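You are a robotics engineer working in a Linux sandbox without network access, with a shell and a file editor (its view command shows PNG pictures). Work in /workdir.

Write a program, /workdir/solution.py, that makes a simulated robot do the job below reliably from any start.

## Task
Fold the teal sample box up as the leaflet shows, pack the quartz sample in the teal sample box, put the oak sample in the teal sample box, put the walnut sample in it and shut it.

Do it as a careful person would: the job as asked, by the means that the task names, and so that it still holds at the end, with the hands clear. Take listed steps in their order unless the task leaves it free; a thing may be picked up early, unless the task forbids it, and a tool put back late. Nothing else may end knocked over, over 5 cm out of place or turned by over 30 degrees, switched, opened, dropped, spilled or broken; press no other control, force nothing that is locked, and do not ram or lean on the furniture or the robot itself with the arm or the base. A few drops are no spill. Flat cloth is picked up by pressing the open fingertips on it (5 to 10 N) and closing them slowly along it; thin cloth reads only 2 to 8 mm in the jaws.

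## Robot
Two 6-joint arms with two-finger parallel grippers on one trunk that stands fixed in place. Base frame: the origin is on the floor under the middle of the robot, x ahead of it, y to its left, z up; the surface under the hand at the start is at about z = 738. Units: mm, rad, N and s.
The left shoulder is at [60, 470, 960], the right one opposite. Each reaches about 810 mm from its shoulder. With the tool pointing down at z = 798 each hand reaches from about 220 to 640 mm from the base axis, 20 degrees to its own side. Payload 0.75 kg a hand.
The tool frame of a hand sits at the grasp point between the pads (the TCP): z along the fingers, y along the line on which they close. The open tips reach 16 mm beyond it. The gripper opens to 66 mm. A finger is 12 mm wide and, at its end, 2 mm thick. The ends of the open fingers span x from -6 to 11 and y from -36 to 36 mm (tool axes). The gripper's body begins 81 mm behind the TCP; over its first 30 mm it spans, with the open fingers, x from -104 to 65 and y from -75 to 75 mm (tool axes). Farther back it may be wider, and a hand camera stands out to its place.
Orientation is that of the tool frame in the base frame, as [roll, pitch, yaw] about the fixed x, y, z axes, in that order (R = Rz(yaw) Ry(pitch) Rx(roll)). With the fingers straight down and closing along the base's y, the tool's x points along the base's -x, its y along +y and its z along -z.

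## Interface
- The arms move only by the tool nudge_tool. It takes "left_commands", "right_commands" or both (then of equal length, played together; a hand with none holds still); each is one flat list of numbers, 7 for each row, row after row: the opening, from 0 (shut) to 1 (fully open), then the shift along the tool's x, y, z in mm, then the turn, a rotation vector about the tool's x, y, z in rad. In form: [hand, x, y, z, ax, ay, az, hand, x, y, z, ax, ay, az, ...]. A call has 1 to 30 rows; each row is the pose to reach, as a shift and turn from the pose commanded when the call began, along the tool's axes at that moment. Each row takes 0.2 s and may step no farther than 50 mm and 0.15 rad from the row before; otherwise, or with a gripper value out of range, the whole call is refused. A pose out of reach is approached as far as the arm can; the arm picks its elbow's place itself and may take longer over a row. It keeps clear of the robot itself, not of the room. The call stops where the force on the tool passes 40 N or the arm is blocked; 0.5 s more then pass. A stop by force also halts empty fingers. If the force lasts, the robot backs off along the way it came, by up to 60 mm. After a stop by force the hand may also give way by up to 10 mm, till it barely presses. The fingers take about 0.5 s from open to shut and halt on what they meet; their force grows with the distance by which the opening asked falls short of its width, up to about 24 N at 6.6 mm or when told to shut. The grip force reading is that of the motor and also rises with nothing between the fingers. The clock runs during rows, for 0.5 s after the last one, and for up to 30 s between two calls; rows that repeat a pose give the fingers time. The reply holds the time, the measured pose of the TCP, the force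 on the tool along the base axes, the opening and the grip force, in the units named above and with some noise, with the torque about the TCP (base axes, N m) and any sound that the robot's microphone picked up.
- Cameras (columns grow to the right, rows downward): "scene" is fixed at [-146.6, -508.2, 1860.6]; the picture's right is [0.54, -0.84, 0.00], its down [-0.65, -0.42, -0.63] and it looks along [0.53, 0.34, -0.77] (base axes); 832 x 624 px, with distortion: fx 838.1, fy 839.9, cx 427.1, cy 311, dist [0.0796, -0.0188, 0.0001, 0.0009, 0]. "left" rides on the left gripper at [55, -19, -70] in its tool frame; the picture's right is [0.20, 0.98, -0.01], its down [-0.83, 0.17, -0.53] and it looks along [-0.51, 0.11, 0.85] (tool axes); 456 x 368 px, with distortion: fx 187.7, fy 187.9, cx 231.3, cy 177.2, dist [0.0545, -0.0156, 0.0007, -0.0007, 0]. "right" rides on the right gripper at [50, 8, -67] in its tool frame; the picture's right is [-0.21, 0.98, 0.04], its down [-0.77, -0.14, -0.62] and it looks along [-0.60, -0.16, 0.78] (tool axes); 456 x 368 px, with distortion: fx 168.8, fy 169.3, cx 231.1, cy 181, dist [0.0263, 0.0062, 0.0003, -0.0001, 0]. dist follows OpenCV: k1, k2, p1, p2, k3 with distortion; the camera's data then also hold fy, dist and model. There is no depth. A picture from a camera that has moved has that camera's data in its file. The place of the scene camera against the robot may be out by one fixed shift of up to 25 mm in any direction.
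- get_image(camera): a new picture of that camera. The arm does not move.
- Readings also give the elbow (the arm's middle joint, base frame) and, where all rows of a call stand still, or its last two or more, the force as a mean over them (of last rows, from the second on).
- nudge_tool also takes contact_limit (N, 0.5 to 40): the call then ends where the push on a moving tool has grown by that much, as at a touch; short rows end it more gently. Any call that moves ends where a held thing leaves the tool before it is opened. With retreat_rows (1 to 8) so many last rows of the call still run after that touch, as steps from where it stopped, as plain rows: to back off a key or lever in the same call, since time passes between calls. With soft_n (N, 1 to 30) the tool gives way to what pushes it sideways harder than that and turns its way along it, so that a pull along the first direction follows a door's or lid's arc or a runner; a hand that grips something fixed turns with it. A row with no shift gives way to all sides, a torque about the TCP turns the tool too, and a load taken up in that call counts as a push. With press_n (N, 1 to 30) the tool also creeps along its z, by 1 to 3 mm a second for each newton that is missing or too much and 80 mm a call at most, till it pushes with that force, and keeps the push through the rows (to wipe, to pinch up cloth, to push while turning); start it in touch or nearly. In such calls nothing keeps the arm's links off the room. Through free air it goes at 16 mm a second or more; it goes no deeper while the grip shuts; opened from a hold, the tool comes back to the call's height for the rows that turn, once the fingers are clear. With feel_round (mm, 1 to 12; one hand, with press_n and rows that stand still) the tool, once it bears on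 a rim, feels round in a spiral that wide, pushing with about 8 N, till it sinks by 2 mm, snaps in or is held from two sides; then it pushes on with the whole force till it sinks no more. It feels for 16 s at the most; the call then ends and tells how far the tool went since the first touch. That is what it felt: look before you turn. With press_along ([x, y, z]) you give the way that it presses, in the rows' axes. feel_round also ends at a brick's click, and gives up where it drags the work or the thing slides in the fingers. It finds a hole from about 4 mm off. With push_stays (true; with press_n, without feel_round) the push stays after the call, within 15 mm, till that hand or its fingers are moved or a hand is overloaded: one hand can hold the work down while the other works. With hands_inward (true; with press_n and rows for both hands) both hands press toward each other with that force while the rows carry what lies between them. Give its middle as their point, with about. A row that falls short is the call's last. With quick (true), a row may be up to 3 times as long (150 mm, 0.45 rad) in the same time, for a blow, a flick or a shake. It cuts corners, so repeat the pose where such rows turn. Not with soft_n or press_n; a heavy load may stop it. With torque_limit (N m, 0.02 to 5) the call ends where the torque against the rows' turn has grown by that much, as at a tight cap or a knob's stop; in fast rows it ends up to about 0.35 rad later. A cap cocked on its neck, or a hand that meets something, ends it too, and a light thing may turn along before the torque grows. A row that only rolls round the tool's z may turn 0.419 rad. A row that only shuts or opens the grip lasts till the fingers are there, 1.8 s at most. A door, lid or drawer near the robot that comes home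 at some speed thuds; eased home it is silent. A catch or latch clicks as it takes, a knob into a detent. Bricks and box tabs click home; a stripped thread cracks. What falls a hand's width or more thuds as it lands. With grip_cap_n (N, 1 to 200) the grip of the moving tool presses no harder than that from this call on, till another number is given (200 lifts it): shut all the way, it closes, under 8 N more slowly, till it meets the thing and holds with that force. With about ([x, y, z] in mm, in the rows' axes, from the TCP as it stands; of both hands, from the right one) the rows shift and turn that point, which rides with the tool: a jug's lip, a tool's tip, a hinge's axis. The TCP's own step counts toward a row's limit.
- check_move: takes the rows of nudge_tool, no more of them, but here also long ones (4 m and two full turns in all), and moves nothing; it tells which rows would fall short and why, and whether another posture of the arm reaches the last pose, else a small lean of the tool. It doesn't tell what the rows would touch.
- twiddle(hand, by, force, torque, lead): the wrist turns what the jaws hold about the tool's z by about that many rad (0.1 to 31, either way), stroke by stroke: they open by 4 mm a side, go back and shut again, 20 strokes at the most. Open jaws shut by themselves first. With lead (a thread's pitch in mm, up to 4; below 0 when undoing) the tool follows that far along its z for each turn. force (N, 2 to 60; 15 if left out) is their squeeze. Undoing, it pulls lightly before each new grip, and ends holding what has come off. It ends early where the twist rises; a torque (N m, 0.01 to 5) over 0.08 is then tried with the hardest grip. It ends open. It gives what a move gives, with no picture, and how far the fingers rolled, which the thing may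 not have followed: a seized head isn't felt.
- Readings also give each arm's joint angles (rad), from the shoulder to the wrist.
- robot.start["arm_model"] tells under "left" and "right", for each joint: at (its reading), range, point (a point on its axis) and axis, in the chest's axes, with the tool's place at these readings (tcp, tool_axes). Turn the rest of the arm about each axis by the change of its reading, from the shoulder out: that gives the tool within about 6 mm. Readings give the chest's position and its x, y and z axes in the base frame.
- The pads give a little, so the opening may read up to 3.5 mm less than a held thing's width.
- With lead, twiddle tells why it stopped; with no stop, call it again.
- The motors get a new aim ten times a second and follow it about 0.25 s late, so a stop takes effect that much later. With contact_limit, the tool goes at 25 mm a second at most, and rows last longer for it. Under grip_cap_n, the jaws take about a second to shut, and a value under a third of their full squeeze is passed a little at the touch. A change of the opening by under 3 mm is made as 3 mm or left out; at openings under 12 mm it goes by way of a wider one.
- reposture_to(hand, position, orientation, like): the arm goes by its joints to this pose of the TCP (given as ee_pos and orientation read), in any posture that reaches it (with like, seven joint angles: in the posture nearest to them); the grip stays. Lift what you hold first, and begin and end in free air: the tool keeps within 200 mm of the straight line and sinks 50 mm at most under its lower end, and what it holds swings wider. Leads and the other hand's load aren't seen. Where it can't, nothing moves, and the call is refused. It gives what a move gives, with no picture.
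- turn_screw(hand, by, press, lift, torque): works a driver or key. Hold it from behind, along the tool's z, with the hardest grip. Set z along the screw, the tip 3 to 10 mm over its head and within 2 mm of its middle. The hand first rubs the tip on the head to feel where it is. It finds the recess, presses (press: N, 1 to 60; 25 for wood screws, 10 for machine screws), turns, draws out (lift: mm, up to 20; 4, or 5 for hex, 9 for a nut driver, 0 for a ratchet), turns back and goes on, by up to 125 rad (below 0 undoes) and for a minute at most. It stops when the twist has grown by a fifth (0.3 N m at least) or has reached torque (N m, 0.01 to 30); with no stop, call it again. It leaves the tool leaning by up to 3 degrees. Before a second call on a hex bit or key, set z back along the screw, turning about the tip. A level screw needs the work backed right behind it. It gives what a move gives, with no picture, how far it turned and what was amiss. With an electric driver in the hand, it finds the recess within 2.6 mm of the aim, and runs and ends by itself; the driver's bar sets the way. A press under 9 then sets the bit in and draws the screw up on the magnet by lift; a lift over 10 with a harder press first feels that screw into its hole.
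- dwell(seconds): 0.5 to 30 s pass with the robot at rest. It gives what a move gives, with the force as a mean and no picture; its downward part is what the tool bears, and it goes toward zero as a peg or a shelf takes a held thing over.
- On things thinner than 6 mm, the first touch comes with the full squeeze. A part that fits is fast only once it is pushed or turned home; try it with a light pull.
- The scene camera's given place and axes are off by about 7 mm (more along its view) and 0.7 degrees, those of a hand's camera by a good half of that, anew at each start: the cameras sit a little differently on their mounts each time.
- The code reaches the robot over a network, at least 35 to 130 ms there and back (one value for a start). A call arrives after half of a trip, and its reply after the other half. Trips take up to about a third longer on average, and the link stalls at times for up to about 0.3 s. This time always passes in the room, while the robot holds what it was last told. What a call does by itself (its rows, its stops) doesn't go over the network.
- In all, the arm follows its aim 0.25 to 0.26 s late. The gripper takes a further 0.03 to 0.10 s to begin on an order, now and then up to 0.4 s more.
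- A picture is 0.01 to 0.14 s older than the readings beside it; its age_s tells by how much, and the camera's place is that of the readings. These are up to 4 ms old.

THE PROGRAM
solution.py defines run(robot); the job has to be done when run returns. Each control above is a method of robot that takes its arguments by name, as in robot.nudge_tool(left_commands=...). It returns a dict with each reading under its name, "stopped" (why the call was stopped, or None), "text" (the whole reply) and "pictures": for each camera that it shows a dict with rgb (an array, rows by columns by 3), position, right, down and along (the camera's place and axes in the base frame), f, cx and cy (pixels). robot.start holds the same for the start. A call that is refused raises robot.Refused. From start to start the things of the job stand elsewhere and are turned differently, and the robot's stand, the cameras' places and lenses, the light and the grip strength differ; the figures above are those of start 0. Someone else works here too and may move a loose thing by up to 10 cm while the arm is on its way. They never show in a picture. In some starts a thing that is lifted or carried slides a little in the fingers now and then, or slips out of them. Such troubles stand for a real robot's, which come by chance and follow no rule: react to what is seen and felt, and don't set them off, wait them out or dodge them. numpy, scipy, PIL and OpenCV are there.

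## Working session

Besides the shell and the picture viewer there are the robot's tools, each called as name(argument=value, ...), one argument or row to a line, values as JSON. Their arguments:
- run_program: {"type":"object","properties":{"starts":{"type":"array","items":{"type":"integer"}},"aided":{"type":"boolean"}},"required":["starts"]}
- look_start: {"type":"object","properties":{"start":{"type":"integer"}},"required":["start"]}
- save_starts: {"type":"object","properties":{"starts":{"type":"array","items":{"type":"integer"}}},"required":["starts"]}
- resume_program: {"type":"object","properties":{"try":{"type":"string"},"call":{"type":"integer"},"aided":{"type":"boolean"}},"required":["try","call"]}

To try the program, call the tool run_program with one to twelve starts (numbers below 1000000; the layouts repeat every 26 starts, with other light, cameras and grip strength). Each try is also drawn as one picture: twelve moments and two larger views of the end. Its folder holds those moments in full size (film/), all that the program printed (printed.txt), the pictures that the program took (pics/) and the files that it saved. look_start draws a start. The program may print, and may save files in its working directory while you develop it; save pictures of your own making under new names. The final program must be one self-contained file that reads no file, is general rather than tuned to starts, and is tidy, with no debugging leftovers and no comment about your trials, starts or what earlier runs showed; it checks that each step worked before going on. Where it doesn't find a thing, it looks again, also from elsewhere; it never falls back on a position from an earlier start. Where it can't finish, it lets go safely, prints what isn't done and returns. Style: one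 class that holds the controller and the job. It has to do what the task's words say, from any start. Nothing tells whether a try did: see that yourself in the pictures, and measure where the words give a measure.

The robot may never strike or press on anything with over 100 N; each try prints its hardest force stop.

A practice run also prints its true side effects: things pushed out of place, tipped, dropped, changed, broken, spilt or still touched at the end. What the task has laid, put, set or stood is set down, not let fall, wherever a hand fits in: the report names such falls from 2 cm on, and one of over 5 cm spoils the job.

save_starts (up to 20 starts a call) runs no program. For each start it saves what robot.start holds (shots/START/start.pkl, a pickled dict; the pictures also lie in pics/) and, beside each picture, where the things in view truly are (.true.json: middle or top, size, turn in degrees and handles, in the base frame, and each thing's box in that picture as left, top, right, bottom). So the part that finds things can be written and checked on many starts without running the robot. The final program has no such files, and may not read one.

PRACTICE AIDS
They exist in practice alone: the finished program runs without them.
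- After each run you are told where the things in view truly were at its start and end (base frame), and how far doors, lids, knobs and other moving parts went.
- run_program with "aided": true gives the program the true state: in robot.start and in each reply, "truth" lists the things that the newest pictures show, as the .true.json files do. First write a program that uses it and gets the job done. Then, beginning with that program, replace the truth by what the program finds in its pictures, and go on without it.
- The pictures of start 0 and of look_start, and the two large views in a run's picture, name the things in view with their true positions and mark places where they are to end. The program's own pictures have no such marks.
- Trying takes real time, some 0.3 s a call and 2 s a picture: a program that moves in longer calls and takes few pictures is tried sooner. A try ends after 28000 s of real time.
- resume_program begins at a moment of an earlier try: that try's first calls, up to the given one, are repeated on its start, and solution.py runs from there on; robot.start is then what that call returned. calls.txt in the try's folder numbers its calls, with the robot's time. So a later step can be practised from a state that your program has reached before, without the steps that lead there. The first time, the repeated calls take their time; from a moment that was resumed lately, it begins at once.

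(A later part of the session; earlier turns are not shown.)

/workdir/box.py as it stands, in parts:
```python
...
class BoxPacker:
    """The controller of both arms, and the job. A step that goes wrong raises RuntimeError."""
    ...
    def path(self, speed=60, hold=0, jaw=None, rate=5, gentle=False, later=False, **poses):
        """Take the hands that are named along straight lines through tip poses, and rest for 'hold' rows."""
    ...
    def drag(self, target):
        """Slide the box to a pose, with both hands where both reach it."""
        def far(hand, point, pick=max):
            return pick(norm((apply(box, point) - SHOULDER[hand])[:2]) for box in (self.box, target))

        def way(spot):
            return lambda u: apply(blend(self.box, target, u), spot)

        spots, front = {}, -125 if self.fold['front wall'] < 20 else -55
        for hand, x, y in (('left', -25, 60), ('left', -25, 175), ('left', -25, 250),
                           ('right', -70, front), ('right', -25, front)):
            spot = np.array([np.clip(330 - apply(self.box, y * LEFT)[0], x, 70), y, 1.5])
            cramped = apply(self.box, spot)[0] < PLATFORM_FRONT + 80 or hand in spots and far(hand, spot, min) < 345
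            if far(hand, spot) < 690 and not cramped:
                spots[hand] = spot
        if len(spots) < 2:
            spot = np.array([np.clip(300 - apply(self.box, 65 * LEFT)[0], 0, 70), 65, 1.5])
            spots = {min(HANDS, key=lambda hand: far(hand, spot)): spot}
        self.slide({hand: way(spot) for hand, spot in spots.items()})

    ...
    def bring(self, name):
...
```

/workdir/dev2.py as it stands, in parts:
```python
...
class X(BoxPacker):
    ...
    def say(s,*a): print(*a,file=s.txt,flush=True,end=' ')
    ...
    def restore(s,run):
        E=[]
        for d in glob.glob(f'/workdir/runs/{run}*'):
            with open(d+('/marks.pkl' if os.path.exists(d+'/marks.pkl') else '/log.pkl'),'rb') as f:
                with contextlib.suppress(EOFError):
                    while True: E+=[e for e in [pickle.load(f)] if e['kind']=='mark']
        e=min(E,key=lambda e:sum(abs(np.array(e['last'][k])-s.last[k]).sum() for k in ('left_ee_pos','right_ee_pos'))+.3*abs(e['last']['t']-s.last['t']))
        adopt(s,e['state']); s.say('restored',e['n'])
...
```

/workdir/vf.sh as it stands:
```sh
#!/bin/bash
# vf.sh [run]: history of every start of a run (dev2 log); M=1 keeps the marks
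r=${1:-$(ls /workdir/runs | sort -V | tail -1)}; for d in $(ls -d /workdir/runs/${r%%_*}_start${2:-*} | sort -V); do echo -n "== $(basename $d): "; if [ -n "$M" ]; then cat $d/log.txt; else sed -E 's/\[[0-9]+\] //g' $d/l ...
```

```bash
cd /workdir; M=1 ./vf.sh 099 271 | grep -o "\[[0-9]*\] to(415[^!]*"; sed -i 's/far(hand, spot, min) < 345/far(hand, spot, min) < 425/' box.py; cat > solution.py <<'E'
import sys; sys.path.insert(0,'/workdir')
from dev2 import *
@guarded
def run(s):
    s.restore('[01][09][19]_start[27][037]'); s.bring('far wing')
    for k in range(3):
        s.bring('far back ear'); s.bring('far wing')
E
```

```text
[402] to(415,-105,0) slidelr <406 
[420] to(415,-105,0) slidelr drag: [438] preRw:4 [459] poke+22 Rw:95 [494] to(415,-105,0) slidelr drag: [509] preLw:1/6 [530] poke-42 Lw?:40 [553] Lw:93 [581] poke-33 flap?:33 [603] flap:58 [626] lift_lid:bw14/17,4/0,X+3 [648] raise_back:bw26/30,lid8/3 [670] : [679] put_inq slid0/0 put_inq: [706] put_ino slid-/1 put_ino: [734] put_inw slid-0/1 put_inw: [762] tuck_lid:bw88,98/92,flap58/87 [807] <807 
```

resume_program(
  try="101_start73",
  call=397,
  aided=true,
)

```text
start 73: the program ran to its end; ended at 879 s after 136 calls; force stops 1, the hardest at 40 N; side effects: none; picture: runs/103_start73/film.png
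truly, at the start (base frame, mm): teal sample box middle [501.0, 18.0, 748.0], turned -1.0 degrees; quartz sample middle [572.0, -258.0, 757.0], turned 20.0 degrees; teal sample box inside top [501.0, 19.0, 750.0], turned -1.0 degrees; oak sample middle [403.0, -232.0, 757.0], turned -174.0 degrees; walnut sample middle [474.0, -400.0, 757.0], turned -151.0 degrees; teal sample box left side middle [384.0, 20.0, 748.0], turned to 0.0 degrees (shut 90.0, open 0.0); teal sample box inner wall middle [498.0, -162.0, 748.0], turned to 0.0 degrees (shut 90.0, open 0.0); teal sample box left back ear middle [387.0, 141.0, 748.0], turned to 0.0 degrees (shut 90.0, open 0.0); teal sample box left front ear middle [382.0, -103.0, 748.0], turned to -0.0 degrees (shut 90.0, open 0.0); teal sample box wall top middle [499.0, -134.0, 748.0], turned to -0.0 degrees (shut 90.0, open 0.0); teal sample box front wall middle [499.0, -105.0, 748.0], turned to -0.0 degrees (shut 90.0, open 0.0); teal sample box left lid wing middle [398.0, 262.0, 748.0], turned to 0.0 degrees (shut 90.0, open 0.0); teal sample box back wall middle [504.0, 140.0, 748.0], turned to -0.0 degrees (shut 90.0, open 0.0); teal sample box right front ear middle [616.0, -107.0, 748.0], turned to -0.0 degrees (shut 90.0, open 0.0); teal sample box lid middle [505.0, 257.0, 748.0], turned to 0.0 degrees (shut 90.0, open 0.0)
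truly, at the end (base frame, mm): teal sample box middle [416.0, -99.0, 749.0], turned -1.0 degrees; quartz sample middle [572.0, -258.0, 757.0], turned 20.0 degrees; teal sample box inside top [416.0, -98.0, 750.0], turned -1.0 degrees; oak sample middle [389.0, -315.0, 757.0], turned -155.0 degrees; walnut sample middle [474.0, -400.0, 757.0], turned -151.0 degrees; teal sample box left side middle [324.0, -97.0, 774.0], turned to 89.6 degrees (shut 90.0, open 0.0); teal sample box wall top middle [413.0, -193.0, 800.0], turned to 83.8 degrees (shut 90.0, open 0.0); teal sample box left lid wing middle [314.0, 146.0, 748.0], turned to 0.5 degrees (shut 90.0, open 0.0); teal sample box inner wall middle [413.0, -189.0, 775.0], turned to 95.3 degrees (shut 90.0, open 0.0); teal sample box front wall middle [413.0, -196.0, 774.0], turned to 89.5 degrees (shut 90.0, open 0.0); teal sample box lid flap middle [424.0, 252.0, 748.0], turned to 0.1 degrees (shut 90.0, open 0.0); teal sample box left back ear middle [355.0, -7.0, 775.0], turned to 93.7 degrees (shut 90.0, open 0.0); teal sample box lid middle [421.0, 140.0, 748.0], turned to 0.7 degrees (shut 90.0, open 0.0); teal sample box right side middle [507.0, -102.0, 774.0], turned to 90.1 degrees (shut 90.0, open 0.0); teal sample box back wall middle [418.0, 23.0, 749.0], turned to -0.9 degrees (shut 90.0, open 0.0); teal sample box right back ear middle [481.0, -8.0, 774.0], turned to 90.5 degrees (shut 90.0, open 0.0)
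truly, parts that move: teal sample box left side turns from 90 (shut) to 0 (open) degrees: 0 at the start, 0 to 155.7 on the way, 89.6 at the end; teal sample box inner wall turns from 90 (shut) to 0 (open) degrees: 0 at the start, 0 to 111.6 on the way, 95.3 at the end; teal sample box left back ear turns from 90 (shut) to 0 (open) degrees: 0 at the start, -60.7 to 172 on the way, 93.7 at the end; teal sample box left front ear turns from 90 (shut) to 0 (open) degrees: -0 at the start, -60.7 to 167 on the way, 89.6 at the end; teal sample box wall top turns from 90 (shut) to 0 (open) degrees: -0 at the start, -0 to 97.8 on the way, 83.8 at the end; teal sample box front wall turns from 90 (shut) to 0 (open) degrees: -0 at the start, -0 to 90.5 on the way, 89.5 at the end; teal sample box left lid wing turns from 90 (shut) to 0 (open) degrees: 0 at the start, 0 to 0.5 on the way, 0.5 at the end; teal sample box back wall turns from 90 (shut) to 0 (open) degrees: -0 at the start, -1.1 to 12.9 on the way, -0.9 at the end
```

resume_program(
  try="101_start207",
  call=334,
  aided=true,
)

```text
start 207: the program ran to its end; ended at 760 s after 130 calls; force stops 0; side effects: none; picture: runs/104_start207/film.png
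truly, at the start (base frame, mm): teal sample box middle [439.0, 56.0, 747.0], turned -18.0 degrees; quartz sample middle [383.0, -232.0, 756.0], turned 164.0 degrees; teal sample box inside top [439.0, 58.0, 749.0], turned -18.0 degrees; oak sample middle [526.0, -358.0, 756.0], turned 161.0 degrees; walnut sample middle [362.0, -317.0, 756.0], turned -45.0 degrees; teal sample box left front ear middle [289.0, -23.0, 747.0], turned to -0.0 degrees (shut 90.0, open 0.0); teal sample box left side middle [328.0, 93.0, 747.0], turned to 0.0 degrees (shut 90.0, open 0.0); teal sample box front wall middle [400.0, -60.0, 747.0], turned to -0.0 degrees (shut 90.0, open 0.0); teal sample box wall top middle [391.0, -87.0, 747.0], turned to -0.0 degrees (shut 90.0, open 0.0); teal sample box inner wall middle [382.0, -114.0, 747.0], turned to 0.0 degrees (shut 90.0, open 0.0); teal sample box left back ear middle [366.0, 209.0, 747.0], turned to 0.0 degrees (shut 90.0, open 0.0); teal sample box right front ear middle [511.0, -97.0, 747.0], turned to -0.0 degrees (shut 90.0, open 0.0); teal sample box back wall middle [477.0, 172.0, 747.0], turned to -0.0 degrees (shut 90.0, open 0.0); teal sample box right side middle [550.0, 19.0, 747.0], turned to 0.0 degrees (shut 90.0, open 0.0); teal sample box right back ear middle [588.0, 135.0, 747.0], turned to 0.0 degrees (shut 90.0, open 0.0)
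truly, at the end (base frame, mm): teal sample box middle [418.0, -101.0, 748.0], turned 0.0 degrees; quartz sample middle [417.0, -426.0, 756.0], turned -174.0 degrees; teal sample box inside top [418.0, -99.0, 749.0], turned 0.0 degrees; oak sample middle [526.0, -358.0, 756.0], turned 161.0 degrees; walnut sample middle [362.0, -317.0, 756.0], turned -45.0 degrees; teal sample box left front ear middle [357.0, -195.0, 773.0], turned to 89.6 degrees (shut 90.0, open 0.0); teal sample box left side middle [327.0, -102.0, 773.0], turned to 89.5 degrees (shut 90.0, open 0.0); teal sample box wall top middle [419.0, -195.0, 799.0], turned to 84.3 degrees (shut 90.0, open 0.0); teal sample box left lid wing middle [310.0, 141.0, 748.0], turned to 0.2 degrees (shut 90.0, open 0.0); teal sample box inner wall middle [419.0, -191.0, 774.0], turned to 94.8 degrees (shut 90.0, open 0.0); teal sample box front wall middle [419.0, -198.0, 773.0], turned to 89.5 degrees (shut 90.0, open 0.0); teal sample box lid flap middle [416.0, 251.0, 748.0], turned to 0.1 degrees (shut 90.0, open 0.0); teal sample box lid middle [417.0, 138.0, 747.0], turned to 0.0 degrees (shut 90.0, open 0.0); teal sample box left back ear middle [354.0, -8.0, 773.0], turned to 90.1 degrees (shut 90.0, open 0.0); teal sample box right front ear middle [481.0, -194.0, 773.0], turned to 89.6 degrees (shut 90.0, open 0.0); teal sample box right side middle [510.0, -101.0, 773.0], turned to 90.2 degrees (shut 90.0, open 0.0)
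truly, parts that move: teal sample box left front ear turns from 90 (shut) to 0 (open) degrees: -0 at the start, -52.6 to 167.8 on the way, 89.6 at the end; teal sample box left side turns from 90 (shut) to 0 (open) degrees: 0 at the start, 0 to 153.4 on the way, 89.5 at the end; teal sample box front wall turns from 90 (shut) to 0 (open) degrees: -0 at the start, -0 to 90.6 on the way, 89.5 at the end; teal sample box wall top turns from 90 (shut) to 0 (open) degrees: -0 at the start, -0 to 97.8 on the way, 84.3 at the end; teal sample box inner wall turns from 90 (shut) to 0 (open) degrees: 0 at the start, -0.5 to 111.9 on the way, 94.8 at the end; teal sample box left back ear turns from 90 (shut) to 0 (open) degrees: 0 at the start, -52.5 to 171.3 on the way, 90.1 at the end; teal sample box right front ear turns from 90 (shut) to 0 (open) degrees: -0 at the start, -58.9 to 171.2 on the way, 89.6 at the end; teal sample box back wall turns from 90 (shut) to 0 (open) degrees: -0 at the start, -2.1 to 12.8 on the way, -0 at the end
```

```bash
cd /workdir; ls runs | tail -3; ./vf.sh 103; ./vf.sh 104
```

```text
102_start311
103_start73
104_start207
== 103_start73: restored 397 to(415,-105,0) slidelr drag: to(419,0,0) slidelr drag: to(415,-105,0) slidelr drag: to(419,0,0) slidelr drag: to(415,-105,0) slidelr drag: to(419,0,0) slidelr drag: to(415,-105,0) slidelr <519 ! drag: stopped in row 8 (left hand): the force on the tool passed its limit at 40 N> drag?: END 533 
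== 104_start207: restored 334 to(415,-105,0) slidelr drag: to(419,0,0) slidelr drag: to(415,-105,0) slidelr drag: to(419,0,0) slidelr drag: to(415,-105,0) slidelr drag: to(419,0,0) slidelr drag: to(415,-105,0) slidelr drag: END 464 
```

```bash
cd /workdir; cp box_101.py box.py; cat > solution.py <<'E'
import sys; sys.path.insert(0,'/workdir')
from dev2 import *
@guarded
def run(s):
    s.restore('101_start[27][03]')
    path=s.path; V=[70]
    s.path=lambda speed=60,**k: path(speed=V[0] if speed==70 else speed,**k)
    for k in range(24):
        V[0]=(35,70)[k%2]; s.say('\nv%d'%V[0]); s.bring('far wing'); V[0]=70; s.say('|'); s.bring('far back ear')
E
```

```text
(no output)
```

resume_program(
  try="101_start73",
  call=397,
  aided=true,
)

```text
start 73: the program crashed; ended at 674 s after 1 calls; force stops 0; side effects: none; picture: runs/105_start73/film.png
truly, at the start (base frame, mm): teal sample box middle [501.0, 18.0, 748.0], turned -1.0 degrees; quartz sample middle [572.0, -258.0, 757.0], turned 20.0 degrees; teal sample box inside top [501.0, 19.0, 750.0], turned -1.0 degrees; oak sample middle [403.0, -232.0, 757.0], turned -174.0 degrees; walnut sample middle [474.0, -400.0, 757.0], turned -151.0 degrees; teal sample box left side middle [384.0, 20.0, 748.0], turned to 0.0 degrees (shut 90.0, open 0.0); teal sample box inner wall middle [498.0, -162.0, 748.0], turned to 0.0 degrees (shut 90.0, open 0.0); teal sample box left back ear middle [387.0, 141.0, 748.0], turned to 0.0 degrees (shut 90.0, open 0.0); teal sample box left front ear middle [382.0, -103.0, 748.0], turned to -0.0 degrees (shut 90.0, open 0.0); teal sample box wall top middle [499.0, -134.0, 748.0], turned to -0.0 degrees (shut 90.0, open 0.0); teal sample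 box front wall middle [499.0, -105.0, 748.0], turned to -0.0 degrees (shut 90.0, open 0.0); teal sample box left lid wing middle [398.0, 262.0, 748.0], turned to 0.0 degrees (shut 90.0, open 0.0); teal sample box back wall middle [504.0, 140.0, 748.0], turned to -0.0 degrees (shut 90.0, open 0.0); teal sample box right front ear middle [616.0, -107.0, 748.0], turned to -0.0 degrees (shut 90.0, open 0.0); teal sample box lid middle [505.0, 257.0, 748.0], turned to 0.0 degrees (shut 90.0, open 0.0)
truly, at the end (base frame, mm): teal sample box middle [426.0, 1.0, 748.0], turned 1.0 degrees; quartz sample middle [572.0, -258.0, 757.0], turned 20.0 degrees; teal sample box inside top [426.0, 3.0, 750.0], turned 1.0 degrees; oak sample middle [389.0, -315.0, 757.0], turned -155.0 degrees; walnut sample middle [474.0, -400.0, 757.0], turned -151.0 degrees; teal sample box wall top middle [427.0, -93.0, 800.0], turned to 81.4 degrees (shut 90.0, open 0.0); teal sample box inner wall middle [427.0, -89.0, 775.0], turned to 97.7 degrees (shut 90.0, open 0.0); teal sample box front wall middle [427.0, -96.0, 774.0], turned to 89.5 degrees (shut 90.0, open 0.0); teal sample box lid middle [422.0, 240.0, 748.0], turned to -0.0 degrees (shut 90.0, open 0.0); teal sample box left side middle [334.0, -1.0, 774.0], turned to 89.6 degrees (shut 90.0, open 0.0); teal sample box left lid wing middle [315.0, 242.0, 748.0], turned to 0.1 degrees (shut 90.0, open 0.0); teal sample box right side middle [517.0, 2.0, 774.0], turned to 90.1 degrees (shut 90.0, open 0.0); teal sample box lid flap middle [420.0, 353.0, 748.0], turned to 0.0 degrees (shut 90.0, open 0.0); teal sample box right lid wing middle [529.0, 245.0, 749.0], turned to 1.4 degrees (shut 90.0, open 0.0); teal sample box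 back wall middle [424.0, 123.0, 748.0], turned to 0.0 degrees (shut 90.0, open 0.0); teal sample box left back ear middle [361.0, 91.0, 774.0], turned to 94.5 degrees (shut 90.0, open 0.0)
truly, parts that move: teal sample box left side turns from 90 (shut) to 0 (open) degrees: 0 at the start, 0 to 89.6 on the way, 89.6 at the end; teal sample box inner wall turns from 90 (shut) to 0 (open) degrees: 0 at the start, 0 to 97.7 on the way, 97.7 at the end; teal sample box left back ear turns from 90 (shut) to 0 (open) degrees: 0 at the start, 0 to 94.5 on the way, 94.5 at the end; teal sample box left front ear turns from 90 (shut) to 0 (open) degrees: -0 at the start, -0 to -0 on the way, -0 at the end; teal sample box wall top turns from 90 (shut) to 0 (open) degrees: -0 at the start, -0 to 81.4 on the way, 81.4 at the end; teal sample box front wall turns from 90 (shut) to 0 (open) degrees: -0 at the start, -0 to 89.5 on the way, 89.5 at the end; teal sample box left lid wing turns from 90 (shut) to 0 (open) degrees: 0 at the start, 0 to 0.1 on the way, 0.1 at the end; teal sample box back wall turns from 90 (shut) to 0 (open) degrees: -0 at the start, -0 to -0 on the way, 0 at the end
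Traceback (most recent call last):
  File "/workdir/dev2.py", line 108, in run
    s.flush(); s.say('END',s.calls)
    ~~~~~~~^^
  File "/workdir/dev2.py", line 38, in flush
    if s.pending: pickle.dump(dict(s.pending,state=s.state()),s.f); s.f.flush(); s.pending=None
                  ~~~~~~~~~~~^^^^^^^^^^^^^^^^^^^^^^^^^^^^^^^^^^^^^
AttributeError: Can't get local object 'run.<locals>.<lambda>'
```

resume_program(
  try="101_start207",
  call=334,
  aided=true,
)

```text
start 207: the program crashed; ended at 567 s after 1 calls; force stops 0; side effects: none; picture: runs/106_start207/film.png
truly, at the start (base frame, mm): teal sample box middle [439.0, 56.0, 747.0], turned -18.0 degrees; quartz sample middle [383.0, -232.0, 756.0], turned 164.0 degrees; teal sample box inside top [439.0, 58.0, 749.0], turned -18.0 degrees; oak sample middle [526.0, -358.0, 756.0], turned 161.0 degrees; walnut sample middle [362.0, -317.0, 756.0], turned -45.0 degrees; teal sample box left front ear middle [289.0, -23.0, 747.0], turned to -0.0 degrees (shut 90.0, open 0.0); teal sample box left side middle [328.0, 93.0, 747.0], turned to 0.0 degrees (shut 90.0, open 0.0); teal sample box front wall middle [400.0, -60.0, 747.0], turned to -0.0 degrees (shut 90.0, open 0.0); teal sample box wall top middle [391.0, -87.0, 747.0], turned to -0.0 degrees (shut 90.0, open 0.0); teal sample box inner wall middle [382.0, -114.0, 747.0], turned to 0.0 degrees (shut 90.0, open 0.0); teal sample box left back ear middle [366.0, 209.0, 747.0], turned to 0.0 degrees (shut 90.0, open 0.0); teal sample box right front ear middle [511.0, -97.0, 747.0], turned to -0.0 degrees (shut 90.0, open 0.0); teal sample box back wall middle [477.0, 172.0, 747.0], turned to -0.0 degrees (shut 90.0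, open 0.0); teal sample box right side middle [550.0, 19.0, 747.0], turned to 0.0 degrees (shut 90.0, open 0.0); teal sample box right back ear middle [588.0, 135.0, 747.0], turned to 0.0 degrees (shut 90.0, open 0.0)
truly, at the end (base frame, mm): teal sample box middle [428.0, -3.0, 748.0], turned 0.0 degrees; quartz sample middle [417.0, -426.0, 756.0], turned -174.0 degrees; teal sample box inside top [428.0, -1.0, 749.0], turned 0.0 degrees; oak sample middle [526.0, -358.0, 756.0], turned 161.0 degrees; walnut sample middle [362.0, -317.0, 756.0], turned -45.0 degrees; teal sample box wall top middle [428.0, -96.0, 799.0], turned to 81.1 degrees (shut 90.0, open 0.0); teal sample box inner wall middle [428.0, -93.0, 774.0], turned to 98.0 degrees (shut 90.0, open 0.0); teal sample box front wall middle [428.0, -100.0, 773.0], turned to 89.5 degrees (shut 90.0, open 0.0); teal sample box left front ear middle [366.0, -96.0, 773.0], turned to 89.6 degrees (shut 90.0, open 0.0); teal sample box lid middle [428.0, 236.0, 747.0], turned to 0.0 degrees (shut 90.0, open 0.0); teal sample box left side middle [336.0, -3.0, 773.0], turned to 89.5 degrees (shut 90.0, open 0.0); teal sample box left lid wing middle [321.0, 240.0, 748.0], turned to 0.0 degrees (shut 90.0, open 0.0); teal sample box lid flap middle [428.0, 349.0, 748.0], turned to 0.0 degrees (shut 90.0, open 0.0); teal sample box right side middle [520.0, -3.0, 773.0], turned to 90.2 degrees (shut 90.0, open 0.0); teal sample box back wall middle [428.0, 119.0, 748.0], turned to -0.0 degrees (shut 90.0, open 0.0); teal sample box right lid wing middle [535.0, 240.0, 748.0], turned to 1.4 degrees (shut 90.0, open 0.0)
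truly, parts that move: teal sample box left front ear turns from 90 (shut) to 0 (open) degrees: -0 at the start, -0 to 89.6 on the way, 89.6 at the end; teal sample box left side turns from 90 (shut) to 0 (open) degrees: 0 at the start, 0 to 89.5 on the way, 89.5 at the end; teal sample box front wall turns from 90 (shut) to 0 (open) degrees: -0 at the start, -0 to 89.5 on the way, 89.5 at the end; teal sample box wall top turns from 90 (shut) to 0 (open) degrees: -0 at the start, -0 to 81.1 on the way, 81.1 at the end; teal sample box inner wall turns from 90 (shut) to 0 (open) degrees: 0 at the start, 0 to 98 on the way, 98 at the end; teal sample box left back ear turns from 90 (shut) to 0 (open) degrees: 0 at the start, 0 to 90.8 on the way, 90.8 at the end; teal sample box right front ear turns from 90 (shut) to 0 (open) degrees: -0 at the start, -0 to -0 on the way, -0 at the end; teal sample box back wall turns from 90 (shut) to 0 (open) degrees: -0 at the start, -0 to -0 on the way, -0 at the end
Traceback (most recent call last):
  File "/workdir/dev2.py", line 108, in run
    s.flush(); s.say('END',s.calls)
    ~~~~~~~^^
  File "/workdir/dev2.py", line 38, in flush
    if s.pending: pickle.dump(dict(s.pending,state=s.state()),s.f); s.f.flush(); s.pending=None
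                  ~~~~~~~~~~~^^^^^^^^^^^^^^^^^^^^^^^^^^^^^^^^^^^^^
AttributeError: Can't get local object 'run.<locals>.<lambda>'
```

```bash
cd /workdir; for r in 105 106; do ./vf.sh $r | sed -E 's/to\([-0-9,]*\) slidelr //g; s/<[0-9]+ ! drag: stopped in (row [0-9]+ \([lr])[^>]*>/STOP \1/g' | sort | uniq -c; done
```

```text
      1 == 105_start73: restored 397 
      1 v35 EXC AttributeError("Can't get local object 'run.<locals>.<lambda>'") [('run', 9), ('bring', 1393), ('attempt', 63), ('attempt', 1710), ('drag', 75), ('drag', 1358), ('slide', 73), ('slide', 1317), ('swing', 575), ('play', 482), ('send', 41), ('flush', 38)] 
      1 == 106_start207: restored 334 
      1 v35 EXC AttributeError("Can't get local object 'run.<locals>.<lambda>'") [('run', 9), ('bring', 1393), ('attempt', 63), ('attempt', 1710), ('drag', 75), ('drag', 1358), ('slide', 73), ('slide', 1317), ('swing', 575), ('play', 482), ('send', 41), ('flush', 38)] 
```

```bash
cd /workdir; cat > solution.py <<'E'
import sys; sys.path.insert(0,'/workdir')
from dev2 import *
V=[70]
X.path=lambda s,speed=60,**k: BoxPacker.path(s,speed=V[0] if speed==70 else speed,**k)
@guarded
def run(s):
    s.restore('101_start[27][03]')
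    for k in range(24):
        V[0]=(35,70)[k%2]; s.say('\nv%d'%V[0]); s.bring('far wing'); V[0]=70; s.say('|'); s.bring('far back ear')
E
```

```text
(no output)
```

resume_program(
  try="101_start73",
  call=397,
  aided=true,
)

```text
start 73: the program ran to its end; ended at 2050 s after 900 calls; force stops 0; side effects: none; picture: runs/107_start73/film.png
truly, at the start (base frame, mm): teal sample box middle [501.0, 18.0, 748.0], turned -1.0 degrees; quartz sample middle [572.0, -258.0, 757.0], turned 20.0 degrees; teal sample box inside top [501.0, 19.0, 750.0], turned -1.0 degrees; oak sample middle [403.0, -232.0, 757.0], turned -174.0 degrees; walnut sample middle [474.0, -400.0, 757.0], turned -151.0 degrees; teal sample box left side middle [384.0, 20.0, 748.0], turned to 0.0 degrees (shut 90.0, open 0.0); teal sample box inner wall middle [498.0, -162.0, 748.0], turned to 0.0 degrees (shut 90.0, open 0.0); teal sample box left back ear middle [387.0, 141.0, 748.0], turned to 0.0 degrees (shut 90.0, open 0.0); teal sample box left front ear middle [382.0, -103.0, 748.0], turned to -0.0 degrees (shut 90.0, open 0.0); teal sample box wall top middle [499.0, -134.0, 748.0], turned to -0.0 degrees (shut 90.0, open 0.0); teal sample box front wall middle [499.0, -105.0, 748.0], turned to -0.0 degrees (shut 90.0, open 0.0); teal sample box left lid wing middle [398.0, 262.0, 748.0], turned to 0.0 degrees (shut 90.0, open 0.0); teal sample box back wall middle [504.0, 140.0, 748.0], turned to -0.0 degrees (shut 90.0, open 0.0); teal sample box right front ear middle [616.0, -107.0, 748.0], turned to -0.0 degrees (shut 90.0, open 0.0); teal sample box lid middle [505.0, 257.0, 748.0], turned to 0.0 degrees (shut 90.0, open 0.0)
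truly, at the end (base frame, mm): teal sample box middle [422.0, -12.0, 748.0], turned 0.0 degrees; quartz sample middle [572.0, -258.0, 757.0], turned 20.0 degrees; teal sample box inside top [422.0, -11.0, 750.0], turned 0.0 degrees; oak sample middle [389.0, -315.0, 757.0], turned -155.0 degrees; walnut sample middle [474.0, -400.0, 757.0], turned -151.0 degrees; teal sample box left back ear middle [358.0, 79.0, 774.0], turned to 93.2 degrees (shut 90.0, open 0.0); teal sample box left lid wing middle [314.0, 230.0, 748.0], turned to 0.2 degrees (shut 90.0, open 0.0); teal sample box left side middle [330.0, -13.0, 774.0], turned to 89.5 degrees (shut 90.0, open 0.0); teal sample box back wall middle [421.0, 110.0, 748.0], turned to -0.0 degrees (shut 90.0, open 0.0); teal sample box wall top middle [422.0, -106.0, 799.0], turned to 90.4 degrees (shut 90.0, open 0.0); teal sample box lid middle [421.0, 227.0, 748.0], turned to 0.0 degrees (shut 90.0, open 0.0); teal sample box front wall middle [422.0, -109.0, 774.0], turned to 89.4 degrees (shut 90.0, open 0.0); teal sample box right back ear middle [484.0, 81.0, 774.0], turned to 89.9 degrees (shut 90.0, open 0.0); teal sample box inner wall middle [422.0, -102.0, 774.0], turned to 88.8 degrees (shut 90.0, open 0.0); teal sample box lid flap middle [420.0, 339.0, 748.0], turned to 0.3 degrees (shut 90.0, open 0.0); teal sample box right side middle [513.0, -12.0, 774.0], turned to 90.0 degrees (shut 90.0, open 0.0)
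truly, parts that move: teal sample box left side turns from 90 (shut) to 0 (open) degrees: 0 at the start, 0 to 89.6 on the way, 89.5 at the end; teal sample box inner wall turns from 90 (shut) to 0 (open) degrees: 0 at the start, 0 to 97.7 on the way, 88.8 at the end; teal sample box left back ear turns from 90 (shut) to 0 (open) degrees: 0 at the start, 0 to 94.5 on the way, 93.2 at the end; teal sample box left front ear turns from 90 (shut) to 0 (open) degrees: -0 at the start, -0 to -0 on the way, -0 at the end; teal sample box wall top turns from 90 (shut) to 0 (open) degrees: -0 at the start, -0 to 90.4 on the way, 90.4 at the end; teal sample box front wall turns from 90 (shut) to 0 (open) degrees: -0 at the start, -0 to 89.5 on the way, 89.4 at the end; teal sample box left lid wing turns from 90 (shut) to 0 (open) degrees: 0 at the start, 0 to 0.2 on the way, 0.2 at the end; teal sample box back wall turns from 90 (shut) to 0 (open) degrees: -0 at the start, -0.7 to -0 on the way, -0 at the end
```

resume_program(
  try="101_start207",
  call=334,
  aided=true,
)

```text
start 207: the program ran to its end; ended at 1945 s after 923 calls; force stops 0; side effects: none; picture: runs/108_start207/film.png
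truly, at the start (base frame, mm): teal sample box middle [439.0, 56.0, 747.0], turned -18.0 degrees; quartz sample middle [383.0, -232.0, 756.0], turned 164.0 degrees; teal sample box inside top [439.0, 58.0, 749.0], turned -18.0 degrees; oak sample middle [526.0, -358.0, 756.0], turned 161.0 degrees; walnut sample middle [362.0, -317.0, 756.0], turned -45.0 degrees; teal sample box left front ear middle [289.0, -23.0, 747.0], turned to -0.0 degrees (shut 90.0, open 0.0); teal sample box left side middle [328.0, 93.0, 747.0], turned to 0.0 degrees (shut 90.0, open 0.0); teal sample box front wall middle [400.0, -60.0, 747.0], turned to -0.0 degrees (shut 90.0, open 0.0); teal sample box wall top middle [391.0, -87.0, 747.0], turned to -0.0 degrees (shut 90.0, open 0.0); teal sample box inner wall middle [382.0, -114.0, 747.0], turned to 0.0 degrees (shut 90.0, open 0.0); teal sample box left back ear middle [366.0, 209.0, 747.0], turned to 0.0 degrees (shut 90.0, open 0.0); teal sample box right front ear middle [511.0, -97.0, 747.0], turned to -0.0 degrees (shut 90.0, open 0.0); teal sample box back wall middle [477.0, 172.0, 747.0], turned to -0.0 degrees (shut 90.0, open 0.0); teal sample box right side middle [550.0, 19.0, 747.0], turned to 0.0 degrees (shut 90.0, open 0.0); teal sample box right back ear middle [588.0, 135.0, 747.0], turned to 0.0 degrees (shut 90.0, open 0.0)
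truly, at the end (base frame, mm): teal sample box middle [420.0, -9.0, 748.0], turned 0.0 degrees; quartz sample middle [417.0, -426.0, 756.0], turned -174.0 degrees; teal sample box inside top [420.0, -7.0, 749.0], turned 0.0 degrees; oak sample middle [526.0, -358.0, 756.0], turned 161.0 degrees; walnut sample middle [362.0, -317.0, 756.0], turned -45.0 degrees; teal sample box left back ear middle [357.0, 85.0, 773.0], turned to 89.5 degrees (shut 90.0, open 0.0); teal sample box left side middle [328.0, -9.0, 773.0], turned to 89.4 degrees (shut 90.0, open 0.0); teal sample box left lid wing middle [314.0, 234.0, 748.0], turned to 0.3 degrees (shut 90.0, open 0.0); teal sample box back wall middle [421.0, 113.0, 747.0], turned to -0.0 degrees (shut 90.0, open 0.0); teal sample box left front ear middle [357.0, -102.0, 773.0], turned to 89.6 degrees (shut 90.0, open 0.0); teal sample box wall top middle [420.0, -102.0, 798.0], turned to 91.4 degrees (shut 90.0, open 0.0); teal sample box lid middle [421.0, 230.0, 747.0], turned to -0.0 degrees (shut 90.0, open 0.0); teal sample box right back ear middle [483.0, 85.0, 773.0], turned to 88.1 degrees (shut 90.0, open 0.0); teal sample box front wall middle [420.0, -106.0, 773.0], turned to 89.4 degrees (shut 90.0, open 0.0); teal sample box inner wall middle [420.0, -99.0, 773.0], turned to 87.8 degrees (shut 90.0, open 0.0); teal sample box right side middle [512.0, -9.0, 773.0], turned to 90.1 degrees (shut 90.0, open 0.0)
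truly, parts that move: teal sample box left front ear turns from 90 (shut) to 0 (open) degrees: -0 at the start, -0 to 89.6 on the way, 89.6 at the end; teal sample box left side turns from 90 (shut) to 0 (open) degrees: 0 at the start, 0 to 89.5 on the way, 89.4 at the end; teal sample box front wall turns from 90 (shut) to 0 (open) degrees: -0 at the start, -0 to 89.5 on the way, 89.4 at the end; teal sample box wall top turns from 90 (shut) to 0 (open) degrees: -0 at the start, -0 to 91.4 on the way, 91.4 at the end; teal sample box inner wall turns from 90 (shut) to 0 (open) degrees: 0 at the start, 0 to 98 on the way, 87.8 at the end; teal sample box left back ear turns from 90 (shut) to 0 (open) degrees: 0 at the start, 0 to 90.8 on the way, 89.5 at the end; teal sample box right front ear turns from 90 (shut) to 0 (open) degrees: -0 at the start, -0 to 89.6 on the way, 89.6 at the end; teal sample box back wall turns from 90 (shut) to 0 (open) degrees: -0 at the start, -0.4 to -0 on the way, -0 at the end
```

```bash
cd /workdir; for r in 107 108; do ./vf.sh $r | sed -E 's/to\([-0-9,]*\) slidelr //g; s/<[0-9]+ ! drag: stopped in (row [0-9]+ \([lr])[^>]*>/STOP \1/g' | sort | uniq -c; done
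```

```text
      1 == 107_start73: restored 397 
     12 v35 drag: | drag: 
     11 v70 drag: | drag: 
      1 v70 drag: | drag: END 1297 
      1 == 108_start207: restored 334 
     12 v35 drag: | drag: 
     11 v70 drag: | drag: 
      1 v70 drag: | drag: END 1257 
```

```bash
cd /workdir; cp box_101.py solution.py; cmp solution.py runs/102_start300/solution.py && echo same; df -h . | tail -1
```

```text
same
/dev/vda        252G   23G   60G  28% /
```

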